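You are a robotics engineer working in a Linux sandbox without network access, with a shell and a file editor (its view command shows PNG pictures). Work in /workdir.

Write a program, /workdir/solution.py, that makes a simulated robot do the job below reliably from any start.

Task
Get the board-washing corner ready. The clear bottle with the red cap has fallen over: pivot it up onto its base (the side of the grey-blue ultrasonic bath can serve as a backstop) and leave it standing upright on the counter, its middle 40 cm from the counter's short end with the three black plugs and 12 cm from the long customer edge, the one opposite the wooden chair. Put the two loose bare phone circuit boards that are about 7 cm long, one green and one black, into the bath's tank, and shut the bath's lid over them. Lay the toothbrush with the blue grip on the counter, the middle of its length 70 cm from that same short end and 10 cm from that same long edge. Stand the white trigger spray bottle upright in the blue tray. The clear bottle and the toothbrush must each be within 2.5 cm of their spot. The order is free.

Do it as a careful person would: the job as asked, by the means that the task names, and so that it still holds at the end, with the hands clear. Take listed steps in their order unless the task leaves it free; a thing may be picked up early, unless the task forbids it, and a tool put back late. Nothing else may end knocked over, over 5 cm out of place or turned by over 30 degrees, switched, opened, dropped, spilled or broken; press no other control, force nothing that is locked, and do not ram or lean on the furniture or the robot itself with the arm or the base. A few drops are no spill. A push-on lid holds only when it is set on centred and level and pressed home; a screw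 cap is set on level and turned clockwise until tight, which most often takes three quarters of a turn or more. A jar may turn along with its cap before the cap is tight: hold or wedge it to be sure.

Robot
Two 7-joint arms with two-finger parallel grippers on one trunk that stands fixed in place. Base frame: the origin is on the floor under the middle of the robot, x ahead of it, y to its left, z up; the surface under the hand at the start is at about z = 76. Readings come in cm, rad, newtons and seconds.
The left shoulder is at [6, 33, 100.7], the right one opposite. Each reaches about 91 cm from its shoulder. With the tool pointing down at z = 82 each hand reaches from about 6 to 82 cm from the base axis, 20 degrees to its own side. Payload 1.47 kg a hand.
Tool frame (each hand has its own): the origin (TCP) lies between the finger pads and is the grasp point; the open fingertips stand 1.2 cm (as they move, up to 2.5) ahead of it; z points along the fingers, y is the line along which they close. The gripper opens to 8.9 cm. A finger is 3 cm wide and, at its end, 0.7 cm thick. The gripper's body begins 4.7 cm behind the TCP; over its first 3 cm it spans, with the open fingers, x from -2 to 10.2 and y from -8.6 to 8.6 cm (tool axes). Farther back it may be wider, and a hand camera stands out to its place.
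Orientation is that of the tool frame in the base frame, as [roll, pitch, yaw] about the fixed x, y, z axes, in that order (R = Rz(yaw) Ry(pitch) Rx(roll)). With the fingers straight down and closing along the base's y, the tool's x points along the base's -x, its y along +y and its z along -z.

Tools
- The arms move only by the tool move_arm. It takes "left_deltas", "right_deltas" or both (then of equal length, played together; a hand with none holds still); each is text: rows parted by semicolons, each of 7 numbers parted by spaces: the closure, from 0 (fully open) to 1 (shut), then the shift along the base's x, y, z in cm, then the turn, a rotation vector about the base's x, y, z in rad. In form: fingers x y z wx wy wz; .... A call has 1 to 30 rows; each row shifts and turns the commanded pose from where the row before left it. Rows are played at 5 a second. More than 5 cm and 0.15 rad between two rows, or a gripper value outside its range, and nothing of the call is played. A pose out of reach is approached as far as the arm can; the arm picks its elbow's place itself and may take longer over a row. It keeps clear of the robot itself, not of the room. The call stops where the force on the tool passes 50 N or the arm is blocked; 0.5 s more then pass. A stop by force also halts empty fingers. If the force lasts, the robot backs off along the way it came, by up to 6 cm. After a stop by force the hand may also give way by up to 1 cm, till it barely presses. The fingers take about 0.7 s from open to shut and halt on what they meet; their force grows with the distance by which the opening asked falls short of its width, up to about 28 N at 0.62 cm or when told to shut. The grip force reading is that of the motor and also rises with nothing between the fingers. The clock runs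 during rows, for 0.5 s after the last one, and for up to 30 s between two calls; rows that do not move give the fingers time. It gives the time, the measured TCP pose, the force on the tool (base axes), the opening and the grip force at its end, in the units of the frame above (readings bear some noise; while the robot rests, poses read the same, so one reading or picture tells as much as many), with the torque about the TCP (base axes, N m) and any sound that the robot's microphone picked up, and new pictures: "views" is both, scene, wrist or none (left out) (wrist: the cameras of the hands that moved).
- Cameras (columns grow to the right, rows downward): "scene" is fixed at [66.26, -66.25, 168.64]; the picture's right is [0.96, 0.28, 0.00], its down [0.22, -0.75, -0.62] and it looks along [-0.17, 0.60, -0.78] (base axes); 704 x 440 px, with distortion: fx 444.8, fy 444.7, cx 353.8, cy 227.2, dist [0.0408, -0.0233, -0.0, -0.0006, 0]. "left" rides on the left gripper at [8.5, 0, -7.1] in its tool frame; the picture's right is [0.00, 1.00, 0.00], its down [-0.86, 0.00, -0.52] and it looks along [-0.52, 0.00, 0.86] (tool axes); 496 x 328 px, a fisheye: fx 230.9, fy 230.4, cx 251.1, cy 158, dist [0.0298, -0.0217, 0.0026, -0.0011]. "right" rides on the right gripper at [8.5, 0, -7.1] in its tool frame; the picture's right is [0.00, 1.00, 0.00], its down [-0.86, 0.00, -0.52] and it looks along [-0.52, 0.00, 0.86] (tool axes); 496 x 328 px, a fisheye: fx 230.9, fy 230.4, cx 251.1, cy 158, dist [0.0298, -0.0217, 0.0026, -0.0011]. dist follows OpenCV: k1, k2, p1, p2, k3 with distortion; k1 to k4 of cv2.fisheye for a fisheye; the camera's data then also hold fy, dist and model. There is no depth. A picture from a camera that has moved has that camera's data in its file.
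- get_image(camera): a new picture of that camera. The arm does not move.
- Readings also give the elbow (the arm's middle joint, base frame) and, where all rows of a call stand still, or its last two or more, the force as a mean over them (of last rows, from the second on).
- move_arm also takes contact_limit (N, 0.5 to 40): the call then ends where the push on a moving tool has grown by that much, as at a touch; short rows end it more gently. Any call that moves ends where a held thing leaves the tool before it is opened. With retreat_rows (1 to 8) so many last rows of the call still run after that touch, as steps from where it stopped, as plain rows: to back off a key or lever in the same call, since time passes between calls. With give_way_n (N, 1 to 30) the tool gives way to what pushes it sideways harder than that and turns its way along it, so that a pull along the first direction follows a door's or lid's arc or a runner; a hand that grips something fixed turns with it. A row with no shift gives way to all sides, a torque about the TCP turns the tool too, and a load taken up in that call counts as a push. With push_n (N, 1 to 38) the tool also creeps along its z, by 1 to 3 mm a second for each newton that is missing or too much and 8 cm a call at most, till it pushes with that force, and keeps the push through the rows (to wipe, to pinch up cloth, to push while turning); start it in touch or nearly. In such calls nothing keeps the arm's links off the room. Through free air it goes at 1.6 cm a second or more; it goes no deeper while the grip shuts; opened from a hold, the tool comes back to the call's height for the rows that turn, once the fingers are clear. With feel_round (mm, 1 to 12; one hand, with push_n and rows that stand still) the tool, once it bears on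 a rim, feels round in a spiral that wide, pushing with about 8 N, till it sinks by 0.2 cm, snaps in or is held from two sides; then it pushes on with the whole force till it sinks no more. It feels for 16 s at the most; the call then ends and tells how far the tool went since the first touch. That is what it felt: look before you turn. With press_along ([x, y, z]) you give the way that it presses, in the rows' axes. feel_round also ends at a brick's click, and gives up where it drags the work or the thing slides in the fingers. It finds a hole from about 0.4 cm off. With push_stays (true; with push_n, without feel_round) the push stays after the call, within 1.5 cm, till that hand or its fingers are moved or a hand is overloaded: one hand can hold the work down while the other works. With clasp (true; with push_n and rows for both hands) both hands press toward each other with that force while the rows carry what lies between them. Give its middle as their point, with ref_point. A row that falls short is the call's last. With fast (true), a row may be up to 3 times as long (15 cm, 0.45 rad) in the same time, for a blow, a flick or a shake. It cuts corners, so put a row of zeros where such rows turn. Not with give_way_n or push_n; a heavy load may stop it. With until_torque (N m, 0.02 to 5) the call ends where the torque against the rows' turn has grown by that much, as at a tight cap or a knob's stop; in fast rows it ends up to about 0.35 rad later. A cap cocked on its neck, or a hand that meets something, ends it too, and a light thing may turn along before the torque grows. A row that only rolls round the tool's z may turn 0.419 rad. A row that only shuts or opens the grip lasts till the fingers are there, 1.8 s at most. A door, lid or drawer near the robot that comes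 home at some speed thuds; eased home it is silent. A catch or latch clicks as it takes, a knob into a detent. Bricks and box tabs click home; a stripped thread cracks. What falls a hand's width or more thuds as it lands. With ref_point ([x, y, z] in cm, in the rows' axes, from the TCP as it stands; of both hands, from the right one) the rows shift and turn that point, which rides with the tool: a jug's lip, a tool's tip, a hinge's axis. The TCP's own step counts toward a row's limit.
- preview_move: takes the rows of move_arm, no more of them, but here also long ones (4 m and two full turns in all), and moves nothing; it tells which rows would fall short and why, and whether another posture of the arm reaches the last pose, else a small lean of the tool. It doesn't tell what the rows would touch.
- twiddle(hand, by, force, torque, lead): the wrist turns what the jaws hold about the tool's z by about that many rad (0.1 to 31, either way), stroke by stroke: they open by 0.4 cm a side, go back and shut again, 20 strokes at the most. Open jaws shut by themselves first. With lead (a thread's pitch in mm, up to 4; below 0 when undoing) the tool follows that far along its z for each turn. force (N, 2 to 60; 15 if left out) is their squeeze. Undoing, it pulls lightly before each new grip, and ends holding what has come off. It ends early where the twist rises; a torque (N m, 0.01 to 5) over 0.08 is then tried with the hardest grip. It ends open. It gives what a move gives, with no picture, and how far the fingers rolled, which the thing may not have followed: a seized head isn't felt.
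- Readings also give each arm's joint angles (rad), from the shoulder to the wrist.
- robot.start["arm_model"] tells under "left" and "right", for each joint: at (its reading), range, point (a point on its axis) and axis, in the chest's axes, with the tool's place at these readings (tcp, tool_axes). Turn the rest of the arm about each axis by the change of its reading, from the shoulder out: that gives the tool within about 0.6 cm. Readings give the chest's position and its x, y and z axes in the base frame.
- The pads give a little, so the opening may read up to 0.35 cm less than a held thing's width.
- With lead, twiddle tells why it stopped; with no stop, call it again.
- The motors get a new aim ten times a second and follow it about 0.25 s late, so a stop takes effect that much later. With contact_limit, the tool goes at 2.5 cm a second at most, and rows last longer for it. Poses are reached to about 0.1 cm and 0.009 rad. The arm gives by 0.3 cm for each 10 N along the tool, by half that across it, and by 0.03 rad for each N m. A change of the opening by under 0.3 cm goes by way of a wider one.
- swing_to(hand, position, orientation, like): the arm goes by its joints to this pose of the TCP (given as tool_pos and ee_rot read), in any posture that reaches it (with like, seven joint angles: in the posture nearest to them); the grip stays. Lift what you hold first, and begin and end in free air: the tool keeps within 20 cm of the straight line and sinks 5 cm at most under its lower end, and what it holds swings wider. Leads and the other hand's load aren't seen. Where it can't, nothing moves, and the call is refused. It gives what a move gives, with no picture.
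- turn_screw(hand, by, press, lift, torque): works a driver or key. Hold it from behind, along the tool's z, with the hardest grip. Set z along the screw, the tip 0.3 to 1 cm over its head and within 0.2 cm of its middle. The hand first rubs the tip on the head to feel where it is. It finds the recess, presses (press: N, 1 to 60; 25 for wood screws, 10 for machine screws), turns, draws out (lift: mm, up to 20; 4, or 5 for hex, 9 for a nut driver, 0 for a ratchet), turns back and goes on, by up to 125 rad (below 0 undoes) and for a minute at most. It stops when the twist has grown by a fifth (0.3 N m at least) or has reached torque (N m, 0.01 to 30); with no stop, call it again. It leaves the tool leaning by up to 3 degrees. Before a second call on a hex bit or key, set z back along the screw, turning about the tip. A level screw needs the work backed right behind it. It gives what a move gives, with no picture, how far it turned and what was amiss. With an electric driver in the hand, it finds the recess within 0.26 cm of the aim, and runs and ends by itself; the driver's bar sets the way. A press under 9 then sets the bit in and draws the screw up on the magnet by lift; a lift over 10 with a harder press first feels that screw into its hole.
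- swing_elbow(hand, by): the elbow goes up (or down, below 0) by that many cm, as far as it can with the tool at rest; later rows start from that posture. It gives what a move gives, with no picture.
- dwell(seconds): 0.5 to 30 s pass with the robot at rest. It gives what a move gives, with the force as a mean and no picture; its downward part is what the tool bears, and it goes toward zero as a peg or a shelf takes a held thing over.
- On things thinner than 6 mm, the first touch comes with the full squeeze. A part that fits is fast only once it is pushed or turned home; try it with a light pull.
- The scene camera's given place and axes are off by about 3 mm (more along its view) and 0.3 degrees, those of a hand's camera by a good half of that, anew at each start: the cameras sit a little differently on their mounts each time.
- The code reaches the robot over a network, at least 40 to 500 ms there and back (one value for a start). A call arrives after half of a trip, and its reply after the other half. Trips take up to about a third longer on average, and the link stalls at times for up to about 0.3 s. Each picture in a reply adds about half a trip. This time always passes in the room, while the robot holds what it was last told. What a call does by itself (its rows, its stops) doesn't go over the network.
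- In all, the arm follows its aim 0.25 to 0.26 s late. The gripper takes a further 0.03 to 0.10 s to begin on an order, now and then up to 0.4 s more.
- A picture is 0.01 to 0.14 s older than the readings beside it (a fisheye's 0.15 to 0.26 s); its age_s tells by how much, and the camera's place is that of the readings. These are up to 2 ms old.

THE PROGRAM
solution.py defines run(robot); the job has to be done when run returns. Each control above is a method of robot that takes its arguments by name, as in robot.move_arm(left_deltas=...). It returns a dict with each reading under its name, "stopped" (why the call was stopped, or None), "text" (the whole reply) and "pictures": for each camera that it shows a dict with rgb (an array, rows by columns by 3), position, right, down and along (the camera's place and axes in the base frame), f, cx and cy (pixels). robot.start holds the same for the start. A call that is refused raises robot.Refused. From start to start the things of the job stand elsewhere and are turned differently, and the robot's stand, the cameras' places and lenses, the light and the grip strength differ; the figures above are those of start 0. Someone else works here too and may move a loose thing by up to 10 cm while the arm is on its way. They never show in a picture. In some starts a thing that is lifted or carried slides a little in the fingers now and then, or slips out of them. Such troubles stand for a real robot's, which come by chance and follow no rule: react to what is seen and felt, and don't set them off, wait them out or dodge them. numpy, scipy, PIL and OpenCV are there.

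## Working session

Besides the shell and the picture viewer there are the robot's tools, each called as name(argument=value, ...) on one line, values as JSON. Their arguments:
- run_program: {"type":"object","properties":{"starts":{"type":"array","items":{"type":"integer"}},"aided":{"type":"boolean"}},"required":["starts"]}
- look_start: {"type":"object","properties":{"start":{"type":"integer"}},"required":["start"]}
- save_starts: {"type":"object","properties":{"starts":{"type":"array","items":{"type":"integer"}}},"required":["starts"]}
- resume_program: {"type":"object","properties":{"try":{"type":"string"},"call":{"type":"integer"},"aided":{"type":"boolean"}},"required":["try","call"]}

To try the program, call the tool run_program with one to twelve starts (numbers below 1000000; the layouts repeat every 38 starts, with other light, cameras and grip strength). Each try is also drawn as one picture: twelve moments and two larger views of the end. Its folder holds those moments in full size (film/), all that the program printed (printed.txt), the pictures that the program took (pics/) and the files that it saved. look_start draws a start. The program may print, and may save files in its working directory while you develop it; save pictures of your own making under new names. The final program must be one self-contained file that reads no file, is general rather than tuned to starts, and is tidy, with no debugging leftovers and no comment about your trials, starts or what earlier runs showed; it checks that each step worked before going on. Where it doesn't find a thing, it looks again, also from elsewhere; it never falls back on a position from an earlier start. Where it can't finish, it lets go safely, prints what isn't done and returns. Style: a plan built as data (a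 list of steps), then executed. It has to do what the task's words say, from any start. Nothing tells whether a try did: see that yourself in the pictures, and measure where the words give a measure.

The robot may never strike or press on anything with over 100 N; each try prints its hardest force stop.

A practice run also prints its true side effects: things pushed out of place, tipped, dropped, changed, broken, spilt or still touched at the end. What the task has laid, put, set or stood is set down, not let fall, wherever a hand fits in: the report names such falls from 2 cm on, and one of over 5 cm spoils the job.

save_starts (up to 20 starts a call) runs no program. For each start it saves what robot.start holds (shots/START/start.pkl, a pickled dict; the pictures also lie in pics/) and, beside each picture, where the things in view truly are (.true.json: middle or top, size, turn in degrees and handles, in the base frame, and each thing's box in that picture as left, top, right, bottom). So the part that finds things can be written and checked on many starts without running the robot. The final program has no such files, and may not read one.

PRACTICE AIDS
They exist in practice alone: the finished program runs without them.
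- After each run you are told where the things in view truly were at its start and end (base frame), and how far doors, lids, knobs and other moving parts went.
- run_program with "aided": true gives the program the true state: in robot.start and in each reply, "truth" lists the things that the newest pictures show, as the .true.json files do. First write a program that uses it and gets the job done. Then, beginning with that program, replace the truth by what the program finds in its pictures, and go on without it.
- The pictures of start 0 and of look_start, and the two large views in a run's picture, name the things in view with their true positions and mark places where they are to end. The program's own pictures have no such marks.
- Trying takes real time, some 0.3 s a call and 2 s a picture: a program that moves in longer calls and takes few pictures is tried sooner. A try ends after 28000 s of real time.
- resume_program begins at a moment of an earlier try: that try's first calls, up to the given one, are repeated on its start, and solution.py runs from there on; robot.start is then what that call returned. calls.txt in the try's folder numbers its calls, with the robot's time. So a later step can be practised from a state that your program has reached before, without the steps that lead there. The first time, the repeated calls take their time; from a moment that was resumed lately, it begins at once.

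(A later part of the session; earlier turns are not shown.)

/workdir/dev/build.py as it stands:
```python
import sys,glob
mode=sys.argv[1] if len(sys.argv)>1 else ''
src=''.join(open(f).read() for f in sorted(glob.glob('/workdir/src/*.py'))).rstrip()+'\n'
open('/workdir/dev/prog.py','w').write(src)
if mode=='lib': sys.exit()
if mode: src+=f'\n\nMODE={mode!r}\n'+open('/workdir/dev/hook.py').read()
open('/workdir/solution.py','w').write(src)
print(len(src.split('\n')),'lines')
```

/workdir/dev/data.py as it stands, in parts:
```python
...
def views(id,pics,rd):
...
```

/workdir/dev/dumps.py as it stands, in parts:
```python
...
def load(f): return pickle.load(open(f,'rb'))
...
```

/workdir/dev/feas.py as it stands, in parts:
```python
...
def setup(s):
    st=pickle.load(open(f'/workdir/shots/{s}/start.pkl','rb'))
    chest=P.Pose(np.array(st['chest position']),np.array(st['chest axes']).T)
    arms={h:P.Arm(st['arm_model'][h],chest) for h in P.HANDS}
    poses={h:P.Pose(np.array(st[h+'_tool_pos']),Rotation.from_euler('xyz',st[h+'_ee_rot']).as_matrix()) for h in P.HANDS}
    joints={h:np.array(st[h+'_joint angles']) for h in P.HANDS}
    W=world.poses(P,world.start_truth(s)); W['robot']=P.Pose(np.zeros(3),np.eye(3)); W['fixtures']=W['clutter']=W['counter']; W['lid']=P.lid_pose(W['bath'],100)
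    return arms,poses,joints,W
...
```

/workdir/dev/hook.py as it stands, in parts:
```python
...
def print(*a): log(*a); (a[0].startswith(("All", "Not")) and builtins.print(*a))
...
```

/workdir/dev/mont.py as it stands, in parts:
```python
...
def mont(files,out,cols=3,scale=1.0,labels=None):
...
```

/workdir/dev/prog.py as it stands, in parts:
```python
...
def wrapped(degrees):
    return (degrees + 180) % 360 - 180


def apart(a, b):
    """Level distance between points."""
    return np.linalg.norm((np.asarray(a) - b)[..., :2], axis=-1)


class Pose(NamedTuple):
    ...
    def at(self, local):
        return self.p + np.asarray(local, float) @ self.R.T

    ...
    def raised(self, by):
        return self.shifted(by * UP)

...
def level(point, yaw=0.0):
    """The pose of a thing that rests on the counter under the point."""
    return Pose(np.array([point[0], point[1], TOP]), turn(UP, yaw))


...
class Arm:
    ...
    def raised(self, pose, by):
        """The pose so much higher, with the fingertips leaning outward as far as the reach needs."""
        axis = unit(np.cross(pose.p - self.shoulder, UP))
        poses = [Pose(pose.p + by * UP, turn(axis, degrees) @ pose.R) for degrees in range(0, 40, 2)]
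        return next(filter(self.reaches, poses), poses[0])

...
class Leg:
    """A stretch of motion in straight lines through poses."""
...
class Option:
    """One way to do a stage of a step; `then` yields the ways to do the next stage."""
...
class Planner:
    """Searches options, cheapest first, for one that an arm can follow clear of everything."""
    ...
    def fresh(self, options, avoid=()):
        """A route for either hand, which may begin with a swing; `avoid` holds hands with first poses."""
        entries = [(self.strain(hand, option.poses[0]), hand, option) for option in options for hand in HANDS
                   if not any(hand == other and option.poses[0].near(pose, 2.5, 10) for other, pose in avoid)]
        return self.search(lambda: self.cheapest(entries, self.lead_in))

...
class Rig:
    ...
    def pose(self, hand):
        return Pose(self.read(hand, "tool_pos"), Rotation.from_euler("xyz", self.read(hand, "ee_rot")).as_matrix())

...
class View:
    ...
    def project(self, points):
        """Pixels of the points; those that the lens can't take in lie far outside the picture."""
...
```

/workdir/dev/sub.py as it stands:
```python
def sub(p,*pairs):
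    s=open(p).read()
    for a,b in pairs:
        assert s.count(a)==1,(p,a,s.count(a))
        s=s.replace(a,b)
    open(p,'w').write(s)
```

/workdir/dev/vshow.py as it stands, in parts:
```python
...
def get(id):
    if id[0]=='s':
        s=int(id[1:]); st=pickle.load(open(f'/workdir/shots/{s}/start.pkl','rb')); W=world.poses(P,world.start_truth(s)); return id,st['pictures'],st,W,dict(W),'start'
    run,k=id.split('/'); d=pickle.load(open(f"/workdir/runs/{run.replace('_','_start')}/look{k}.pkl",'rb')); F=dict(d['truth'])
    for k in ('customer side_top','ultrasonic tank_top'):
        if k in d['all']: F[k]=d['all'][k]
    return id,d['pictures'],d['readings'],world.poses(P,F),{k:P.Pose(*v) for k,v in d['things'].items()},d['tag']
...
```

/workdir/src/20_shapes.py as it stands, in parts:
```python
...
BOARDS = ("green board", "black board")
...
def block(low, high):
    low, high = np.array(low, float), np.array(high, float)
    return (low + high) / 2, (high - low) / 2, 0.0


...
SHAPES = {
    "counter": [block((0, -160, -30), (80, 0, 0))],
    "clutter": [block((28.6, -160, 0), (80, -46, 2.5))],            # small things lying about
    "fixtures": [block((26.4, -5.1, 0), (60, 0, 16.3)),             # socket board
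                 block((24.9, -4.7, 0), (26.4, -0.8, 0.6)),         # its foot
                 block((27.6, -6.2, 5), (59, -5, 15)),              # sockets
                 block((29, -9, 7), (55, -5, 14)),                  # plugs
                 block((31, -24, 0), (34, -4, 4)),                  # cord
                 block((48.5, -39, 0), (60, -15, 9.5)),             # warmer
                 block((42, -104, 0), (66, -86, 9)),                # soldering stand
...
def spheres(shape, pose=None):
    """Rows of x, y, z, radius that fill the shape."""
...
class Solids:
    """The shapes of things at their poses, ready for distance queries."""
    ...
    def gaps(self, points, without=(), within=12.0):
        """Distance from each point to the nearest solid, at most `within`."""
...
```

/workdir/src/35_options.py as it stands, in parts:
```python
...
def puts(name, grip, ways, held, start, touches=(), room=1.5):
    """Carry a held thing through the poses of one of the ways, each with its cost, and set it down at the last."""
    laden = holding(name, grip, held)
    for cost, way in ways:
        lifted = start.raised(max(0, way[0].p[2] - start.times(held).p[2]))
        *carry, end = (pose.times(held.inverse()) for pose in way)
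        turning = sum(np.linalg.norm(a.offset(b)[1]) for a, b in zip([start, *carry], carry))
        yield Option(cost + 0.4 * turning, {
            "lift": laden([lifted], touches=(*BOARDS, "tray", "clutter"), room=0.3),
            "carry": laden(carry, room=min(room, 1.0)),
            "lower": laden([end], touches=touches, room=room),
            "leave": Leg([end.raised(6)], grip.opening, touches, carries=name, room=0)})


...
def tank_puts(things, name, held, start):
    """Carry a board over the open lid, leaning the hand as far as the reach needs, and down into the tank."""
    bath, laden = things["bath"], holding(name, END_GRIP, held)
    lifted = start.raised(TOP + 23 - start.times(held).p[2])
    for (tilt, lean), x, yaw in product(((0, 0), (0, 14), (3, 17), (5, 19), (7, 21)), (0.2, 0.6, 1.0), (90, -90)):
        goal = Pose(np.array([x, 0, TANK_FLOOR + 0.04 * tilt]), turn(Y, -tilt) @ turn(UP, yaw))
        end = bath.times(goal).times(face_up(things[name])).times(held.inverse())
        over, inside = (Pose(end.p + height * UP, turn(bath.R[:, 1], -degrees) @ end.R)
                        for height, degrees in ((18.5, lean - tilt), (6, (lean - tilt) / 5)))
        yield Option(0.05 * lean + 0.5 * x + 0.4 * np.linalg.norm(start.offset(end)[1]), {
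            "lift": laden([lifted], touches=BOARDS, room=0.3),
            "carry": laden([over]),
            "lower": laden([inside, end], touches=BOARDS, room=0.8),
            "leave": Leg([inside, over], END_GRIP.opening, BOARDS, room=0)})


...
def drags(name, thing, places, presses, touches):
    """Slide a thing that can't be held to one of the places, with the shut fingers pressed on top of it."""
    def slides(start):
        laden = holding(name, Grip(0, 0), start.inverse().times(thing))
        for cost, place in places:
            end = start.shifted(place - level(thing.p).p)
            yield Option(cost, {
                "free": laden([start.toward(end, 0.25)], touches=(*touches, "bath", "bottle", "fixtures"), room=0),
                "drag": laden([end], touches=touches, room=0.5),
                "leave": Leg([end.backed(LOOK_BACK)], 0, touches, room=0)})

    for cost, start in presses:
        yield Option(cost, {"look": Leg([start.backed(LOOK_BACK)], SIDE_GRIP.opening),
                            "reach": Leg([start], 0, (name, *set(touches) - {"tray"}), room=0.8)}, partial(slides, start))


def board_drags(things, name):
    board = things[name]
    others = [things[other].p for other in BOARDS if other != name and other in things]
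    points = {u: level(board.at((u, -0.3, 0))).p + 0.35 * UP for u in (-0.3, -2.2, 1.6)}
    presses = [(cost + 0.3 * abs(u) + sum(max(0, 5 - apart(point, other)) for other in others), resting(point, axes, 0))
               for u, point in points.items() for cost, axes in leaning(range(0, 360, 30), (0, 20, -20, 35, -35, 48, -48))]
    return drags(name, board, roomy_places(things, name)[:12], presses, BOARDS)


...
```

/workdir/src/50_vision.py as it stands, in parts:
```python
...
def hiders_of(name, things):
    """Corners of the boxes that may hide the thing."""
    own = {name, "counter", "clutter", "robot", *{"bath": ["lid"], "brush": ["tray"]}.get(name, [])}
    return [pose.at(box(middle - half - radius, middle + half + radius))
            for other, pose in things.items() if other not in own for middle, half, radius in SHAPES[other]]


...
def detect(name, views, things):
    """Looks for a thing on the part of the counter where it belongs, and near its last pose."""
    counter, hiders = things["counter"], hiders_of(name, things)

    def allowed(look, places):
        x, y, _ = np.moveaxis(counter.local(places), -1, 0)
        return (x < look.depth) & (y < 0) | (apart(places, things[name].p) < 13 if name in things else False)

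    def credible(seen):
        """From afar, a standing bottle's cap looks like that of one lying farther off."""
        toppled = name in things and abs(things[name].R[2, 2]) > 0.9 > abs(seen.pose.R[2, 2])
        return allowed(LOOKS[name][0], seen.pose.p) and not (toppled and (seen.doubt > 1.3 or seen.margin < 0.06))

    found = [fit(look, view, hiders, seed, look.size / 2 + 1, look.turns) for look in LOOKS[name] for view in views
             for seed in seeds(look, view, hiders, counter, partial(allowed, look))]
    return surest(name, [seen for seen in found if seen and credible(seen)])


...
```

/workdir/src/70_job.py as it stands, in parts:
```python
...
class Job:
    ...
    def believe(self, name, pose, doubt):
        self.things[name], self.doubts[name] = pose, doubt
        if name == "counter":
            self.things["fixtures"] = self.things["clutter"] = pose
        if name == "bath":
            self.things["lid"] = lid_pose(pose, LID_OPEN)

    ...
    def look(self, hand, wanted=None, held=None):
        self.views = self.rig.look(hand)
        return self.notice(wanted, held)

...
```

```bash
cd /workdir && cat dev/dumps.py dev/vshow.py dev/mont.py dev/world.py | head -170
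```

```text
import pickle,glob,sys,os,cv2,numpy as np
sys.path.insert(0,'/workdir/dev')
from mont import mont
def load(f): return pickle.load(open(f,'rb'))
if __name__=='__main__':
    run=sys.argv[1]; cam=sys.argv[2]; out=sys.argv[3]
    fs=sorted(glob.glob(f'/workdir/runs/{run}/look*.pkl'),key=lambda f:int(f.split('look')[-1][:-4]))
    if len(sys.argv)>4: fs=[fs[int(i)] for i in sys.argv[4].split(',')]
    ims=[];L=[]
    for f in fs:
        d=load(f)
        for k,p in d['pictures'].items():
            if (k=='scene')==(cam=='scene'): ims.append(p['rgb'][...,::-1].copy()); L.append(f.split('look')[-1][:-4]+' '+k[0]+' '+str(d['tag'])[:22])
    mont(ims,out,3 if cam=='scene' else 4,float(sys.argv[5]) if len(sys.argv)>5 else 1.0,L)
import sys; sys.path.insert(0,'/workdir/dev')
from data import *; import cv2; from mont import mont
from veval import world_of, anchor_of
def get(id):
    if id[0]=='s':
        s=int(id[1:]); st=pickle.load(open(f'/workdir/shots/{s}/start.pkl','rb')); W=world.poses(P,world.start_truth(s)); return id,st['pictures'],st,W,dict(W),'start'
    run,k=id.split('/'); d=pickle.load(open(f"/workdir/runs/{run.replace('_','_start')}/look{k}.pkl",'rb')); F=dict(d['truth'])
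    for k in ('customer side_top','ultrasonic tank_top'):
        if k in d['all']: F[k]=d['all'][k]
    return id,d['pictures'],d['readings'],world.poses(P,F),{k:P.Pose(*v) for k,v in d['things'].items()},d['tag']
def draw(look,v,H,anchor,size=240,zoom=1.0):
    p=P.Patch(v,anchor.p+look.height*P.UP,look.reach,look.pitch,H)
    t=p.tones; g=t.light*3/(1+np.exp(t.red)+np.exp(t.blue)); rgb=(np.dstack([g*np.exp(t.blue),g,g*np.exp(t.red)])*220).clip(0,255).astype(np.uint8)
    out=[rgb]; qs=[]
    for w,c,i,a in p.stencils(look,anchor):
        s=p.signs(c); im=np.dstack([((s+.5)*255).astype(np.uint8)]*3); qs.append(float((s*(i-a)).sum()))
        im[...,2]=np.where(a>0,im[...,2]//2+127,im[...,2]); im[...,1]=np.where(i>0,im[...,1]//2+127,im[...,1]); im[...,0]=np.where((i>0)|(a>0),im[...,0]//2,im[...,0])
        out.append(im)
    h=len(rgb); c=int(h*(1-1/zoom)/2)
    return np.hstack([cv2.resize(o[c:h-c,c:h-c][::-1],(size,size)) for o in out]),qs
def show(name,specs,cols=2,mode='track',size=240,zoom=1.0):
    ims=[];L=[]
    for spec in specs:
        id,c=spec.split(); id,pics,rd,W,T,tag=get(id); A=world_of(W,T,rd); v=[v for k,v in views(id,pics,rd).items() if k[0]==c or (c=='h' and k!='scene')][0]
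        H=P.hiders_of(name,A)
        if mode=='search':
            S=[(P.fit(look,v,H,seed,0.5*look.size+1,look.turns),look) for look in P.LOOKS[name] for seed in P.seeds(look,v,H,A['counter'],lambda p:A['counter'].local(p)[...,0]<45)]
            s,look=max([x for x in S if x[0]],key=lambda x:x[0].margin*x[0].share); a=anchor_of(look,s.pose)
        else:
            look=max(P.LOOKS[name],key=lambda l:anchor_of(l,W[name]).R[2,2]); a=anchor_of(look,W[name])
            if mode=='track': a=anchor_of(look,P.fit(look,v,H,a.p,1.5,[a.yaw]).pose)
        im,qs=draw(look,v,H,P.level(a.p,a.yaw),size,zoom); ims.append(im); L.append(spec+' '+' '.join('%.2f'%q for q in qs))
    mont(ims,'/workdir/v/a.png',cols,1,L)
if __name__=='__main__':
    show(sys.argv[1].replace('_',' '),sys.argv[3].split(','),int(sys.argv[4]) if len(sys.argv)>4 else 2,sys.argv[2],zoom=float(sys.argv[5]) if len(sys.argv)>5 else 1)
import cv2,sys,numpy as np
def mont(files,out,cols=3,scale=1.0,labels=None):
    ims=[]
    for i,f in enumerate(files):
        im=cv2.imread(f) if isinstance(f,str) else f.copy()
        if scale!=1: im=cv2.resize(im,None,fx=scale,fy=scale,interpolation=cv2.INTER_CUBIC if scale>1 else cv2.INTER_AREA)
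        cv2.putText(im,str(labels[i] if labels else i),(5,20),0,0.6,(0,255,255),2)
        ims.append(im)
    h=max(i.shape[0] for i in ims);w=max(i.shape[1] for i in ims)
    rows=(len(ims)+cols-1)//cols
    M=np.zeros((rows*h,cols*w,3),np.uint8)
    for i,im in enumerate(ims):
        M[i//cols*h:i//cols*h+im.shape[0],i%cols*w:i%cols*w+im.shape[1]]=im
    cv2.imwrite(out,M)
if __name__=='__main__':
    cam=sys.argv[1]; ss=sys.argv[3:]
    mont([f'shots/{s}/pics/000_{cam}.png' for s in ss],sys.argv[2],3,1.0,ss)
"""truth -> poses"""
import json,pickle,numpy as np
NAMES={'corroded green phone board':'green board','corroded black phone board':'black board','board brush':'brush','alcohol spray':'sprayer','blue parts tray':'tray','bath fluid bottle':'bottle'}
def keyed(things):
    return {t['name']+('_top' if 'top' in t else ''):t for t in things}
def start_truth(s):
    T={}
    for c in ('scene','left','right'):
        T.update(keyed(json.load(open(f'/workdir/shots/{s}/pics/000_{c}.true.json'))['things']))
    return T
def poses(P,T):
    W={}
    if 'customer side_top' in T:
        t=T['customer side_top']; yaw=P.wrapped(t['yaw']-90)
        if abs(yaw)>90: yaw=P.wrapped(yaw+180)
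        W['counter']=P.level(P.level(t['top'],yaw).at((-12.5,80,0)),yaw)
    if 'ultrasonic tank_top' in T:
        t=T['ultrasonic tank_top']; yaw=P.wrapped(t['yaw']-90)
        if abs(yaw)>90: yaw=P.wrapped(yaw+180)
        W['bath']=P.level(t['top'],yaw)
    elif 'counter' in W: W['bath']=P.level(W['counter'].at((33.5,-32,0)),W['counter'].yaw)
    for k,n in NAMES.items():
        if k not in T: continue
        t=T[k]; c=np.array(t['centre'],float); pose=P.level(c,t['yaw'])
        if n=='sprayer':
            pose=P.level(pose.at((.45,0,0)),t['yaw'])
            if t['tilt']>15: continue
        if 'board' in n:
            if c[2]>78: pose=pose.raised(c[2]-76.15)
            if t['tilt']>90: pose=P.Pose(pose.p,pose.R@P.turn(P.X,180))
        if n=='bottle':
            if t['tilt']<20: pose=P.level(T['lid']['centre'] if 'lid' in T and T['lid']['centre'][2]>90 else c,0)
            elif 'lid' in T:
                cap=np.array(T['lid']['centre'],float); a=P.unit(cap-c); R=P.turn(P.UP,P.heading(a))@P.turn(P.Y,90-np.degrees(np.arcsin(a[2])))
                pose=P.Pose(cap-a*P.CAP_HEIGHT,R)
            else: continue
        W[n]=pose
    return W
```

```bash
cd /workdir && OMP_NUM_THREADS=1 python3 - <<'E'
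import sys; sys.path.insert(0,'dev')
from dumps import *
ims=[];L=[]
for run,ks in (('034_start241',(6,7,8)),('034_start246',(19,20,21))):
    for k in ks:
        d=load(f'runs/{run}/look{k:02d}.pkl')
        for c,p in d['pictures'].items():
            if c!='scene': ims.append(p['rgb'][...,::-1].copy()); L.append(f'{run[-3:]} {k}')
mont(ims,'v/a.png',3,1.3,L)
E
```

```text
(no output)
```

View /workdir/v/a.png

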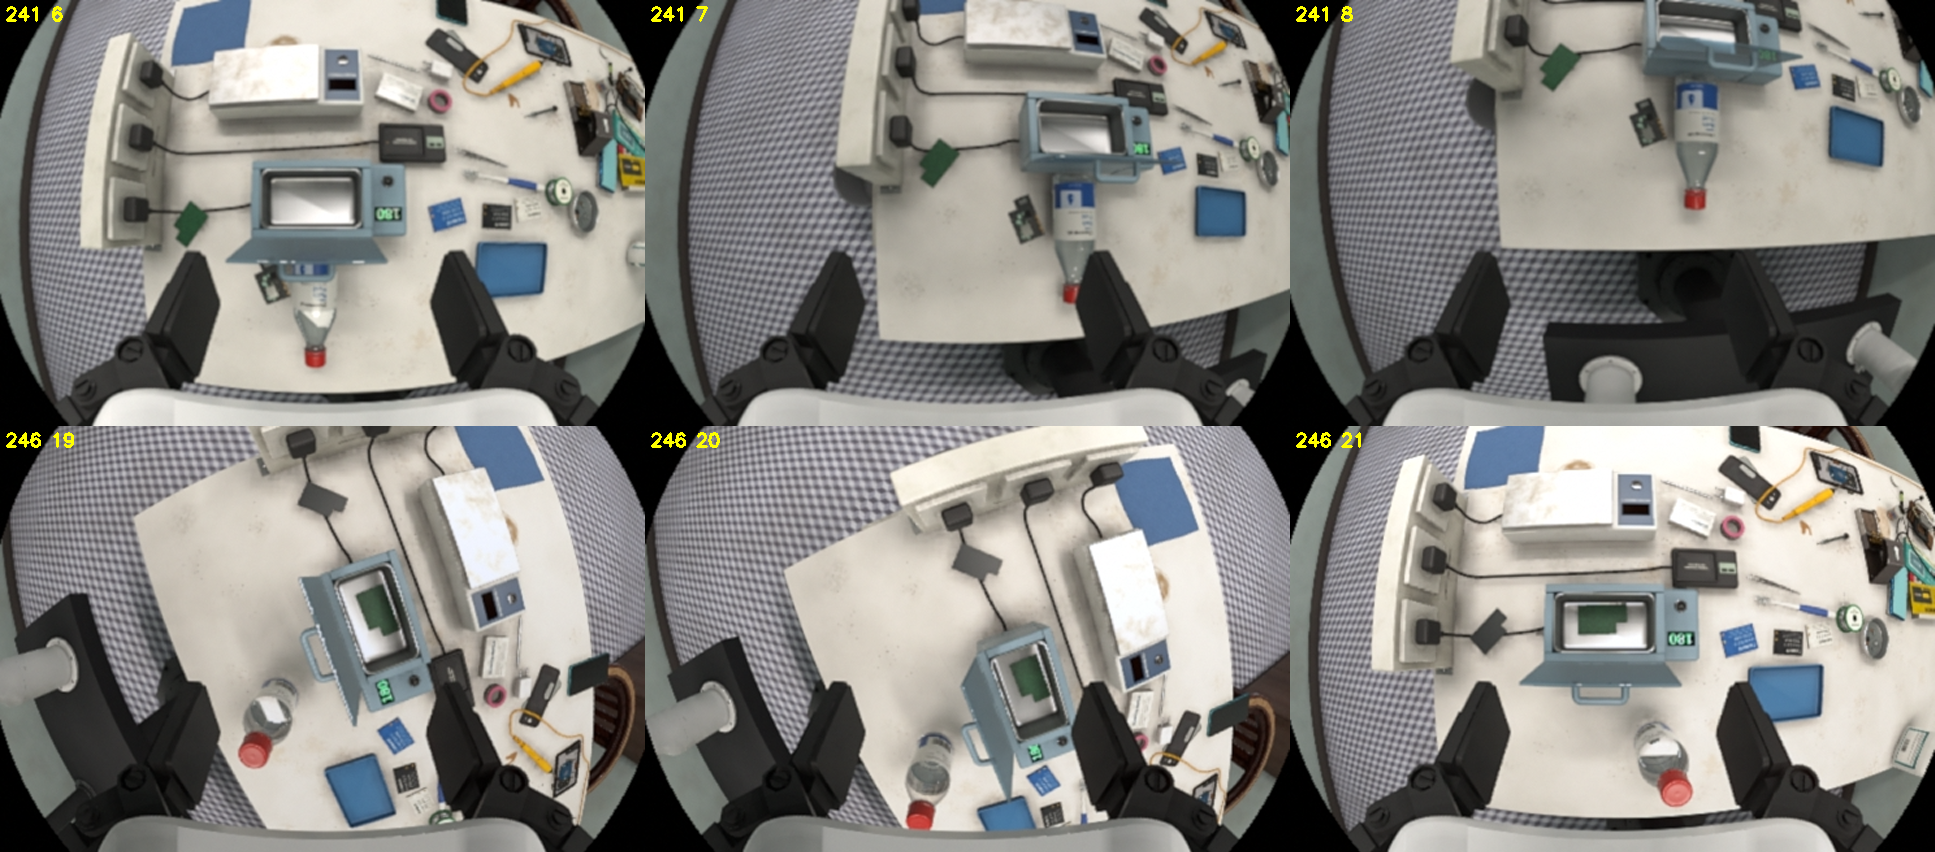

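```bash
cd /workdir && python3 dev/build.py lib && cat dev/data.py | head -40 && OMP_NUM_THREADS=1 python3 - <<'E'
import sys; sys.path.insert(0,'dev')
from vshow import *
ims=[];L=[]
cord=np.array([(33.5,-24.2,1.5),(33.3,-21,0.4),(32.5,-12,0.35),(32.3,-9,1),(32.3,-7,4),(32.3,-7,8)])
for id,c in (('034_243/01','h'),('034_243/04','h'),('034_243/12','h'),('034_243/13','h'),('034_243/05','h'),('034_243/03','s')):
    id,pics,rd,W,T,tag=get(id)
    for k,v in views(id,pics,rd).items():
        if (k=='scene')!=(c=='s'): continue
        C=W['counter']; im=pics[k]['rgb'][...,::-1].copy()
        m=v.project(C.at((33,-14,3))); s=5
        M=np.array([[s,0,300-s*m[0]],[0,s,220-s*m[1]]]); im=cv2.warpAffine(im,M,(600,440),flags=cv2.INTER_CUBIC)
        for p in v.project(C.at(cord)): cv2.circle(im,tuple((M@[*p,1]).astype(int).tolist()),3,(0,0,255),-1)
        ims.append(im); L.append(id)
mont(ims,'v/a.png',3,1,L)
E
```

```text
import sys,glob,pickle,json; sys.path.insert(0,'/workdir/dev')
import numpy as np, prog as P, world
def looks(pattern='0*',starts=True):
    """yields id, pictures, readings, true poses (fresh), believed things, tag"""
    if starts:
        for s in range(38):
            st=pickle.load(open(f'/workdir/shots/{s}/start.pkl','rb'))
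            W=world.poses(P,world.start_truth(s))
            yield f's{s}',st['pictures'],st,W,dict(W),'start'
    for f in sorted(glob.glob(f'/workdir/runs/{pattern}/look*.pkl')):
        d=pickle.load(open(f,'rb'))
        if not d['all']: continue
        F=dict(d['truth'])
        for k in ('customer side_top','ultrasonic tank_top'):
            if k in d['all']: F[k]=d['all'][k]
        yield f.split('/')[-2].replace('start','')+'/'+f.split('look')[-1][:-4],d['pictures'],d['readings'],world.poses(P,F),{k:P.Pose(*v) for k,v in d['things'].items()},d['tag'] or 'start'
import types
_START={}
def views(id,pics,rd):
    if 'arm_model' in rd: st=rd
    else:
        run=id.split('/')[0]
        if run not in _START: _START[run]=pickle.load(open('/workdir/runs/'+run.replace('_','_start')+'/look00.pkl','rb'))['readings']
        st=_START[run]
    rig=P.Rig(types.SimpleNamespace(start=st)); rig.readings.update(rd); rig.readings['pictures']=pics
    return dict(zip(pics,rig.views()))
```

View /workdir/v/a.png

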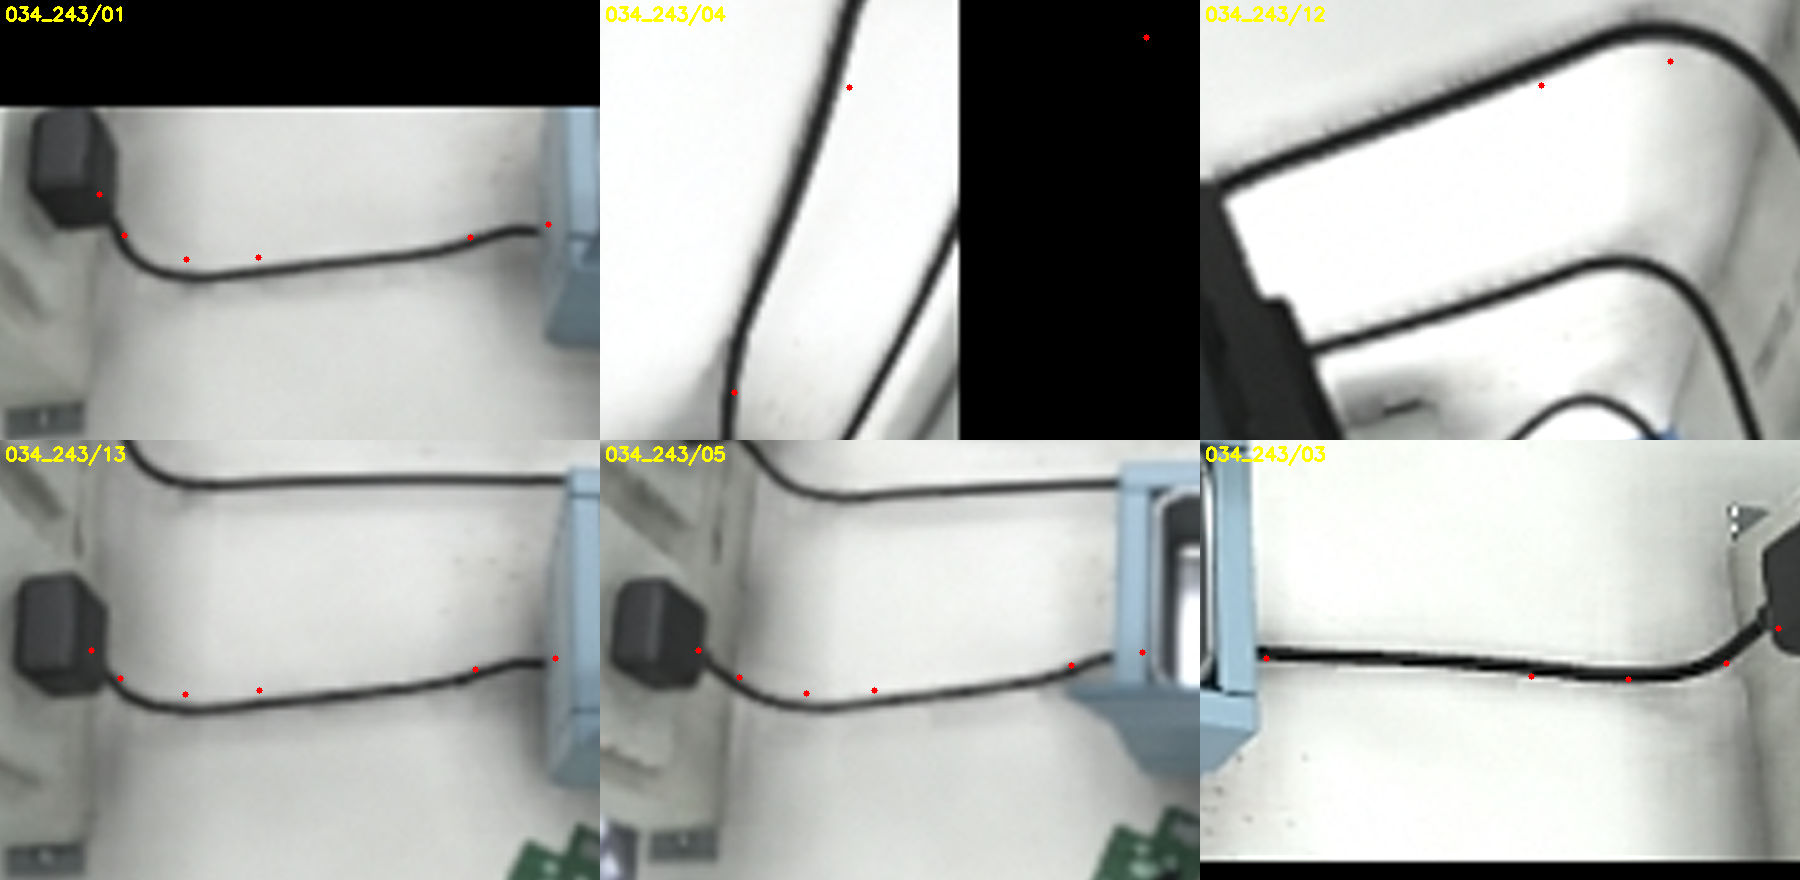

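```bash
cd /workdir && cat dev/sub.py && cat dev/veval.py | head -70 && cat dev/feas.py
```

```text
def sub(p,*pairs):
    s=open(p).read()
    for a,b in pairs:
        assert s.count(a)==1,(p,a,s.count(a))
        s=s.replace(a,b)
    open(p,'w').write(s)
import os; os.environ['OMP_NUM_THREADS']=os.environ['OPENBLAS_NUM_THREADS']='1'
import sys,time; sys.path.insert(0,'/workdir/dev')
from data import *; import cv2; cv2.setNumThreads(1)
SYM={'tray':180}
def world_of(W,T,rd):
    A={**T,**W}; A['fixtures']=A['counter']
    if 'lid' not in A: A['lid']=P.lid_pose(A['bath'],100)
    return A
def anchor_of(look,pose):
    a=pose.times(look.rest.inverse()); 
    return a
def err(name,got,true):
    if name=='bottle':
        if (got.R[2,2]>.9)!=(true.R[2,2]>.9): return 9.,0.,np.zeros(2)
        d=(got.at((0,0,19))-true.at((0,0,19)))[:2]
        return np.linalg.norm(d),0. if got.R[2,2]>.9 else P.wrapped(P.heading(got.R[:,2])-P.heading(true.R[:,2])),d
    y=P.wrapped(got.yaw-true.yaw)
    if name=='tray': y=(y+90)%180-90
    if 'board' in name and got.R[2,2]*true.R[2,2]<0: y=170
    return P.apart(got.p,true.p),y,true.local(got.p)[:2]
def job(item):
    id,pics,rd,W,T,tag=item; out=[]
    if 'counter' not in W: return out
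    A=world_of(W,T,rd)
    for k,v in views(id,pics,rd).items():
        for name in NAMES:
            if name not in W: continue
            true=W[name]
            if name=='bath' and A['lid'].R[0,0]>0.5: continue
            held=any(np.linalg.norm(true.p[:2]-rd[h+'_tool_pos'][:2])<6 and any(abs(rd[h+'_grip_width']-w)<.3 for w in (7.2,4.4,3.37,2.4,1.5)) for h in P.HANDS)
            if 'board' in name and true.p[2]>77 or held and name!='bath': continue
            H=P.hiders_of(name,A); t0=time.time(); S=[]
            for li,look in enumerate(P.LOOKS[name]):
                for seed in P.seeds(look,v,H,A['counter'],lambda p:A['counter'].local(p)[...,0]<45):
                    s=P.fit(look,v,H,seed,0.5*look.size+1,look.turns)
                    if s and s.margin>-.1: S.append(((s.margin+look.needs),s.share,s.doubt,*err(name,s.pose,true),li))
            t1=time.time()
            look=max(P.LOOKS[name],key=lambda l:anchor_of(l,true).R[2,2]); a=anchor_of(look,true)
            s=P.fit(look,v,H,a.p+[.4,-.3,0],1.5,[a.yaw+3,a.yaw-12] if len(look.turns)>1 else [0])
            out.append(dict(id=id,cam=k,tag=tag,name=name,found=S,track=s and ((s.margin+look.needs),s.share,s.doubt,*err(name,s.pose,true)),t=(t1-t0,time.time()-t1)))
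    return out
if __name__=='__main__':
    NAMES=[n.replace('_',' ') for n in sys.argv[1].split(',')]; step=int(sys.argv[2]) if len(sys.argv)>2 else 1
    from multiprocessing import Pool
    items=[x for i,x in enumerate(looks('01[1-9]*')) if i%step==0]
    R=sum(Pool(2).map(job,items,4),[])
    np.set_printoptions(precision=2,suppress=True,linewidth=200)
    for name in NAMES:
        r=[x for x in R if x['name']==name]; pickle.dump(r,open(f'/tmp/ve_{name}.pkl','wb'))
        needs=P.LOOKS[name][0].needs
        print('==',name,len(r),'time',np.mean([x['t'] for x in r],0))
        for lo,hi in ((0,.6),(.6,1.1),(1.1,2),(2,3)):
            t=[x['track'] for x in r if x['track'] and x['track'][1]>.6 and lo<x['track'][2]<=hi]
            if t:
                a=np.array([x[:5] for x in t]); print(f' doubt {lo}-{hi} n={len(t)} q(2,10,50)',np.percentile(a[:,0],[2,10,50]),'err(50,90,100)',np.percentile(a[:,3],[50,90,100]),'yaw',np.percentile(abs(a[:,4]),[50,90,100]),'bias',np.median([x[5] for x in t],0))
        bad=lambda s:s[3]>max(2,1.5*s[2]) or abs(s[4])>25
        fp=sorted([(round(s[0],2),round(s[1],2),round(s[2],1),round(s[3],1),round(s[4]),x['id'],x['cam'][0]) for x in r for s in x['found'] if bad(s) and s[1]>.6 and s[2]<3 and not any(not bad(g) and g[0]*g[1]>s[0]*s[1] for g in x['found'])],reverse=True)
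        print(' false:',*[' '.join(map(str,f))+';' for f in fp[:8]])
        miss=[(x['id'],x['cam'][0],round(x['track'][2],1)) for x in r if x['track'] and x['track'][1]>.6 and x['track'][0]>needs and x['track'][2]<2 and not any(not bad(s) and s[0]>needs for s in x['found'])]
        print(' missed by search:',len(miss),miss[:8])
        low=sorted([(round(x['track'][0],2),round(x['track'][1],2),round(x['track'][2],1),x['id'],x['cam'][0]) for x in r if x['track'] and x['track'][1]>.6 and x['track'][2]<1.2])
        print(' lowest:',*[' '.join(map(str,f))+';' for f in low[:6]])
import sys,time,pickle; sys.path.insert(0,'/workdir/dev')
import numpy as np, prog as P, world
from scipy.spatial.transform import Rotation
def setup(s):
    st=pickle.load(open(f'/workdir/shots/{s}/start.pkl','rb'))
    chest=P.Pose(np.array(st['chest position']),np.array(st['chest axes']).T)
    arms={h:P.Arm(st['arm_model'][h],chest) for h in P.HANDS}
    poses={h:P.Pose(np.array(st[h+'_tool_pos']),Rotation.from_euler('xyz',st[h+'_ee_rot']).as_matrix()) for h in P.HANDS}
    joints={h:np.array(st[h+'_joint angles']) for h in P.HANDS}
    W=world.poses(P,world.start_truth(s)); W['robot']=P.Pose(np.zeros(3),np.eye(3)); W['fixtures']=W['clutter']=W['counter']; W['lid']=P.lid_pose(W['bath'],100)
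    return arms,poses,joints,W
def tag(r,t0):
    if r is None: return '--(%.0f)'%(time.time()-t0)
    g=r.legs.get('reach',r.legs['look']).poses[-1]
    return '%s%02d c%.1f(%.0f)'%(r.hand[0].upper(),np.degrees(np.arccos(-g.R[2,2].clip(-1,1))),r.comfort.max(),time.time()-t0)
def seq(arms,poses,joints,W):
    out=[]
    def plan(label,opts):
        t0=time.time(); pl=P.Planner(arms,poses,joints,P.Solids(W)); r=pl.fresh(opts); out.append(label+':'+tag(r,t0)+('!' if r and pl.cramped else '')); return r
    def moved(n,r,leg='lower'):
        W[n]=r.legs[leg].poses[-1].times(r.legs['reach'].poses[-1].inverse().times(W[n]))
    left=[b for b in P.BOARDS if b in W]
    for b in list(left):
        r=plan(b[0],P.tank_options(W,b))
        if r: moved(b,r); left.remove(b)
    r=plan('pv',P.pivot_options(W))
    if r:
        moved('bottle',r,'pivot'); W['bottle']=P.level(W['bottle'].p)
        if left:
            r=plan('as',P.aside_options(W,left))
            if r: moved('bottle',r)
    for b in left*2:
        if W[b].p[2]>78: continue
        r=plan(b[0],P.tank_options(W,b))
        if not r:
            r=plan('sh',P.shift_options(W,b))
            if r: moved(b,r); r=plan(b[0],P.tank_options(W,b))
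        if r: moved(b,r)
    if any(W[b].p[2]<78 for b in left): out.append('BOARDFAIL')
    r=plan('sp',P.spot_options(W))
    if r: moved('bottle',r)
    r=plan('lid',P.lid_options(W)); W['lid']=P.lid_pose(W['bath'],0)
    if 'brush' in W:
        r=plan('br',P.brush_options(W))
        if r: moved('brush',r)
    if 'sprayer' in W and 'tray' in W: r=plan('spr',P.sprayer_options(W)); out.append('n%d%s%s'%(len(r.legs['carry'].poses),'!HEAD' if r.legs['reach'].poses[-1].p[2]>100.5 else '','' if len(r.legs['carry'].poses)>1 and not r.legs['carry'].poses[-1].near(r.legs['carry'].poses[-2],9,30) else '!LONG%s'%np.round(W['tray'].local(r.legs['carry'].poses[-3].p)[:2]) if len(r.legs['carry'].poses)>1 else '!DIRECT') if r else '')
    return ' '.join(out)
def one(s):
    a=setup(s); W=a[3]
    return f"{s} {W['counter'].p[:2]} "+seq(*a)
if __name__=='__main__':
    from multiprocessing import Pool
    for l in Pool(2).imap(one,[int(x) for x in sys.argv[1:]] or range(38)):
        if len(sys.argv)>1 or 'FAIL' in l or '!' in l or any(k+':--' in l for k in ('br','pv','as','sh','sp','lid','spr')): print(l,flush=True)
```

```bash
cd /workdir && python3 - <<'E'
import sys; sys.path.insert(0,'dev')
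from sub import sub
sub('src/20_shapes.py',
('''    "fixtures": [block((26.4''','''    "cord": [block((31.5, -21, 0), (33.1, -9, 0.6))],               # the bath's, where it lies flat
    "fixtures": [block((26.4'''),
('''                 block((31, -24, 0), (34, -4, 4)),                  # cord
''','''                 block((31.2, -9, 0), (32.6, -5, 7)),               # the cord's ends
                 block((32.5, -24, 0), (34, -21, 2)),
'''))
sub('src/70_job.py',
('''self.things["fixtures"] = self.things["clutter"] = pose''','''self.things.update(dict.fromkeys(("fixtures", "clutter", "cord"), pose))'''))
sub('src/35_options.py',
('''touches=(*BOARDS, "tray", "clutter"), room=0.3)''','''touches=(*BOARDS, "tray", "clutter", "cord"), room=0.3)'''),
('''"lift": laden([lifted], touches=BOARDS, room=0.3)''','''"lift": laden([lifted], touches=(*BOARDS, "cord"), room=0.3)'''),
('''            yield Option(cost, {"look": Leg([start.backed''' if 0 else '''(name, *set(touches) - {"tray"}), room=0.8)}, partial(slides, start))''','''(name, *set(touches) - {"tray", "cord"}), room=0.8)},
                     partial(slides, start))'''),
('''presses, BOARDS)''','''presses, (*BOARDS, "cord"))'''))
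sub('src/50_vision.py',
('''own = {name, "counter", "clutter", "robot",''','''own = {name, "counter", "clutter", "cord", "robot",'''),
('''    """Looks for a thing on the part of the counter where it belongs, and near its last pose."""''',
 '''    """Looks for a thing where it belongs, on the free stretch beside the bath, and near its last pose."""'''),
('''        return (x < look.depth) & (y < 0) | (apart(places, things[name].p) < 13 if name in things else False)''',
 '''        usual = (x < np.where(y > -25, 45, look.depth)) & (y < 0)
        return usual | (apart(places, things[name].p) < 13 if name in things else False)'''))
sub('dev/feas.py',("W['fixtures']=W['clutter']=W['counter']","W['fixtures']=W['clutter']=W['cord']=W['counter']"))
E
python3 dev/build.py lib && OMP_NUM_THREADS=1 python3 - <<'E'
import sys; sys.path.insert(0,'dev')
from vshow import *
np.set_printoptions(precision=2,suppress=True)
for run,name,ks in (('034_241','green board',range(5,15)),('034_246','black board',range(19,27))):
    for k in ks:
        id,pics,rd,W,T,tag=get(f'{run}/{k:02d}'); T['cord']=T['counter']
        s=P.detect(name,list(views(id,pics,rd).values()),T)
        print(id,s and (s.pose.p,round(s.pose.yaw),s.pose.R[2,2],np.round(s[1:],2)), name in W and (W[name].p,round(W[name].yaw)))
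E
cat > dev/cordfeas.py <<'E'
import os; os.environ['OMP_NUM_THREADS']='1'
from feas import *
def one(k):
    rng=np.random.default_rng(k); arms,poses,joints,W=setup(k%38); C=W['counter']
    W['bottle']=P.level(C.at(P.BOTTLE_SPOT)); W.pop('black board',None); n='green board'
    while True:
        c=(rng.uniform(27,39),rng.uniform(-22,-7),0); b=P.level(C.at(c),rng.uniform(-180,180))
        if P.Solids(W).gaps(P.spheres(P.SHAPES['board'],b.raised(.3))[:,:3],(n,'cord','counter')).min()>0: break
    W[n]=b; out=[]
    for l,o in (('tank',P.tank_options),('shift',P.shift_options),('drag',P.board_drags)):
        t0=time.time(); r=P.Planner(arms,poses,joints,P.Solids(W)).fresh(o(W,n)); out.append(l+':'+tag(r,t0))
    return f'{k} {np.round(c[:2],1)} {P.wrapped(b.yaw-C.yaw):.0f} '+' '.join(out)
from multiprocessing import Pool
for l in Pool(2).imap(one,range(40)): print(l,flush=True)
E
cd dev && python3 cordfeas.py
```

```text
034_241/05 (array([65.2 , 42.16, 76.  ]), 142, np.float64(-0.9999999999999998), array([0.17, 0.98, 0.89])) (array([65.1, 41.6, 76. ]), 141)
034_241/06 (array([65.2 , 42.24, 76.  ]), 142, np.float64(-0.9999999999999998), array([0.16, 0.91, 1.  ])) (array([65.1, 41.6, 76. ]), 141)
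034_241/07 (array([65.36, 41.92, 76.  ]), 142, np.float64(-0.9999999999999998), array([0.17, 0.99, 0.82])) (array([65.1, 41.6, 76. ]), 141)
034_241/08 (array([65.44, 42.  , 76.  ]), 142, np.float64(-0.9999999999999998), array([0.18, 0.98, 0.87])) (array([65.1, 41.6, 76. ]), 141)
034_241/09 (array([65.44, 42.16, 76.  ]), 142, np.float64(-1.0), array([0.15, 0.98, 1.04])) (array([65.1, 41.6, 76. ]), 141)
034_241/10 (array([65.44, 42.48, 76.  ]), 144, np.float64(-1.0), array([0.11, 0.97, 1.33])) (array([65.1, 41.6, 76. ]), 141)
034_241/11 (array([65.04, 41.52, 76.  ]), 144, np.float64(-1.0), array([0.14, 1.  , 2.54])) (array([65.1, 41.6, 76. ]), 141)
034_241/12 (array([65.04, 41.52, 76.  ]), 144, np.float64(-1.0), array([0.13, 1.  , 2.54])) (array([65.1, 41.6, 76. ]), 141)
034_241/13 (array([65.04, 41.52, 76.  ]), 144, np.float64(-1.0), array([0.14, 1.  , 2.54])) (array([65.1, 41.6, 76. ]), 141)
034_241/14 (array([65.04, 41.52, 76.  ]), 144, np.float64(-1.0), array([0.14, 1.  , 2.54])) (array([65.1, 41.6, 76. ]), 141)
034_246/19 (array([72.76, 39.32, 76.  ]), -44, np.float64(-1.0), array([0.04, 1.  , 2.14])) (array([72.9, 39.5, 76. ]), -42)
034_246/20 (array([72.76, 39.32, 76.  ]), -44, np.float64(-1.0), array([0.02, 1.  , 2.14])) (array([72.9, 39.5, 76. ]), -42)
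034_246/21 (array([72.76, 39.32, 76.  ]), -44, np.float64(-1.0), array([0.04, 1.  , 2.14])) (array([72.9, 39.5, 76. ]), -42)
034_246/22 (array([72.76, 39.32, 76.  ]), -44, np.float64(-0.9999999999999999), array([0.01, 1.  , 2.13])) (array([72.9, 39.5, 76. ]), -42)
034_246/23 (array([72.76, 39.32, 76.  ]), -44, np.float64(-0.9999999999999999), array([0.02, 1.  , 2.14])) (array([72.9, 39.5, 76. ]), -42)
034_246/24 (array([72.76, 39.32, 76.  ]), -44, np.float64(-1.0), array([0.03, 1.  , 2.14])) (array([72.9, 39.5, 76. ]), -42)
034_246/25 (array([73.64, 39.64, 76.  ]), 129, np.float64(1.0), array([0.27, 0.62, 2.37])) (array([72.9, 39.5, 76. ]), -42)
034_246/26 (array([72.76, 39.32, 76.  ]), -44, np.float64(-1.0), array([0.04, 1.  , 2.14])) (array([72.9, 39.5, 76. ]), -42)
0 [ 34.6 -18. ] -165 tank:--(0) shift:L15 c0.5(0) drag:L20 c0.2(0)
1 [ 38.4 -17.3] -28 tank:--(0) shift:L15 c0.5(0) drag:L00 c0.5(0)
2 [ 30.1 -17.5] 113 tank:--(0) shift:L29 c0.5(1) drag:L00 c0.6(1)
3 [ 28.  -18.4] 108 tank:--(0) shift:--(0) drag:L00 c0.5(0)
4 [ 38.3 -14.3] 171 tank:--(0) shift:--(0) drag:L19 c0.2(0)
5 [36.7 -9.9] 6 tank:--(0) shift:--(0) drag:--(0)
6 [ 33.5 -16.9] -47 tank:--(0) shift:L15 c0.4(0) drag:L20 c0.0(0)
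7 [ 29.7 -17.5] 134 tank:--(0) shift:L15 c0.5(0) drag:L00 c0.7(0)
8 [ 32.3 -16.4] -141 tank:L00 c0.6(0) shift:L00 c0.3(0) drag:L34 c0.3(1)
9 [ 37.4 -17.7] 37 tank:--(0) shift:L00 c0.6(0) drag:L00 c0.6(0)
10 [ 38.5 -18.9] 118 tank:--(0) shift:--(0) drag:L20 c0.3(0)
11 [ 28.5 -14.5] 37 tank:--(0) shift:L00 c0.4(0) drag:L00 c0.5(0)
12 [ 29.2 -16.8] -97 tank:--(0) shift:L29 c0.1(0) drag:L00 c0.7(0)
13 [ 38.8 -17.7] 113 tank:L00 c0.0(0) shift:L15 c0.4(1) drag:L00 c0.3(0)
14 [ 37.  -16.6] 73 tank:--(0) shift:--(0) drag:L00 c0.6(0)
15 [ 27.5 -13.4] -127 tank:--(0) shift:L29 c0.6(0) drag:L00 c0.2(0)
16 [ 33.8 -15.5] -146 tank:--(0) shift:--(0) drag:L19 c0.3(0)
17 [ 37.1 -19.6] 21 tank:--(0) shift:--(0) drag:L20 c0.4(0)
18 [ 31.8 -11.2] -79 tank:--(0) shift:--(0) drag:--(0)
19 [ 27.7 -17.3] 79 tank:--(0) shift:L29 c0.2(0) drag:L00 c0.8(0)
20 [ 30.4 -15.1] -136 tank:L07 c0.6(0) shift:--(0) drag:L00 c0.7(0)
21 [ 36.4 -12.9] 76 tank:--(0) shift:--(0) drag:L00 c0.4(0)
22 [ 31.4 -19. ] -148 tank:L07 c0.3(0) shift:L15 c0.5(0) drag:L48 c0.0(0)
23 [ 35.3 -12.4] -134 tank:--(0) shift:--(0) drag:L34 c0.4(1)
24 [ 31.  -15.9] 27 tank:--(0) shift:L15 c0.8(0) drag:L00 c0.5(0)
25 [ 38.9 -10.2] -136 tank:--(0) shift:--(0) drag:--(0)
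26 [ 32.9 -18.5] -156 tank:--(0) shift:--(0) drag:L20 c0.0(1)
27 [ 35.4 -17.3] -136 tank:--(0) shift:--(0) drag:L00 c0.5(0)
28 [ 36.4 -17.1] 115 tank:--(0) shift:--(0) drag:L00 c0.6(0)
29 [ 27.6 -14.4] 7 tank:--(0) shift:L00 c0.3(0) drag:L00 c0.8(0)
30 [ 29.8 -15.6] -147 tank:--(0) shift:L29 c0.3(0) drag:L00 c0.7(0)
31 [ 32.7 -11.8] -166 tank:--(0) shift:--(0) drag:--(0)
32 [ 28.9 -13.4] 1 tank:--(0) shift:R15 c0.1(0) drag:R34 c0.4(0)
33 [ 32.3 -13.5] 147 tank:--(0) shift:--(0) drag:L19 c0.3(0)
34 [27.  -8.9] -93 tank:--(0) shift:--(0) drag:L35 c0.5(0)
35 [ 31.1 -15.1] 157 tank:--(0) shift:--(0) drag:L48 c0.2(0)
36 [ 29.2 -16. ] 142 tank:--(0) shift:L15 c0.4(0) drag:L00 c0.7(0)
37 [ 35.4 -12.1] -155 tank:--(0) shift:--(0) drag:--(0)
38 [ 32.8 -18.3] 79 tank:--(0) shift:--(1) drag:--(1)
39 [ 33.  -13.9] -131 tank:--(0) shift:--(0) drag:--(0)
```

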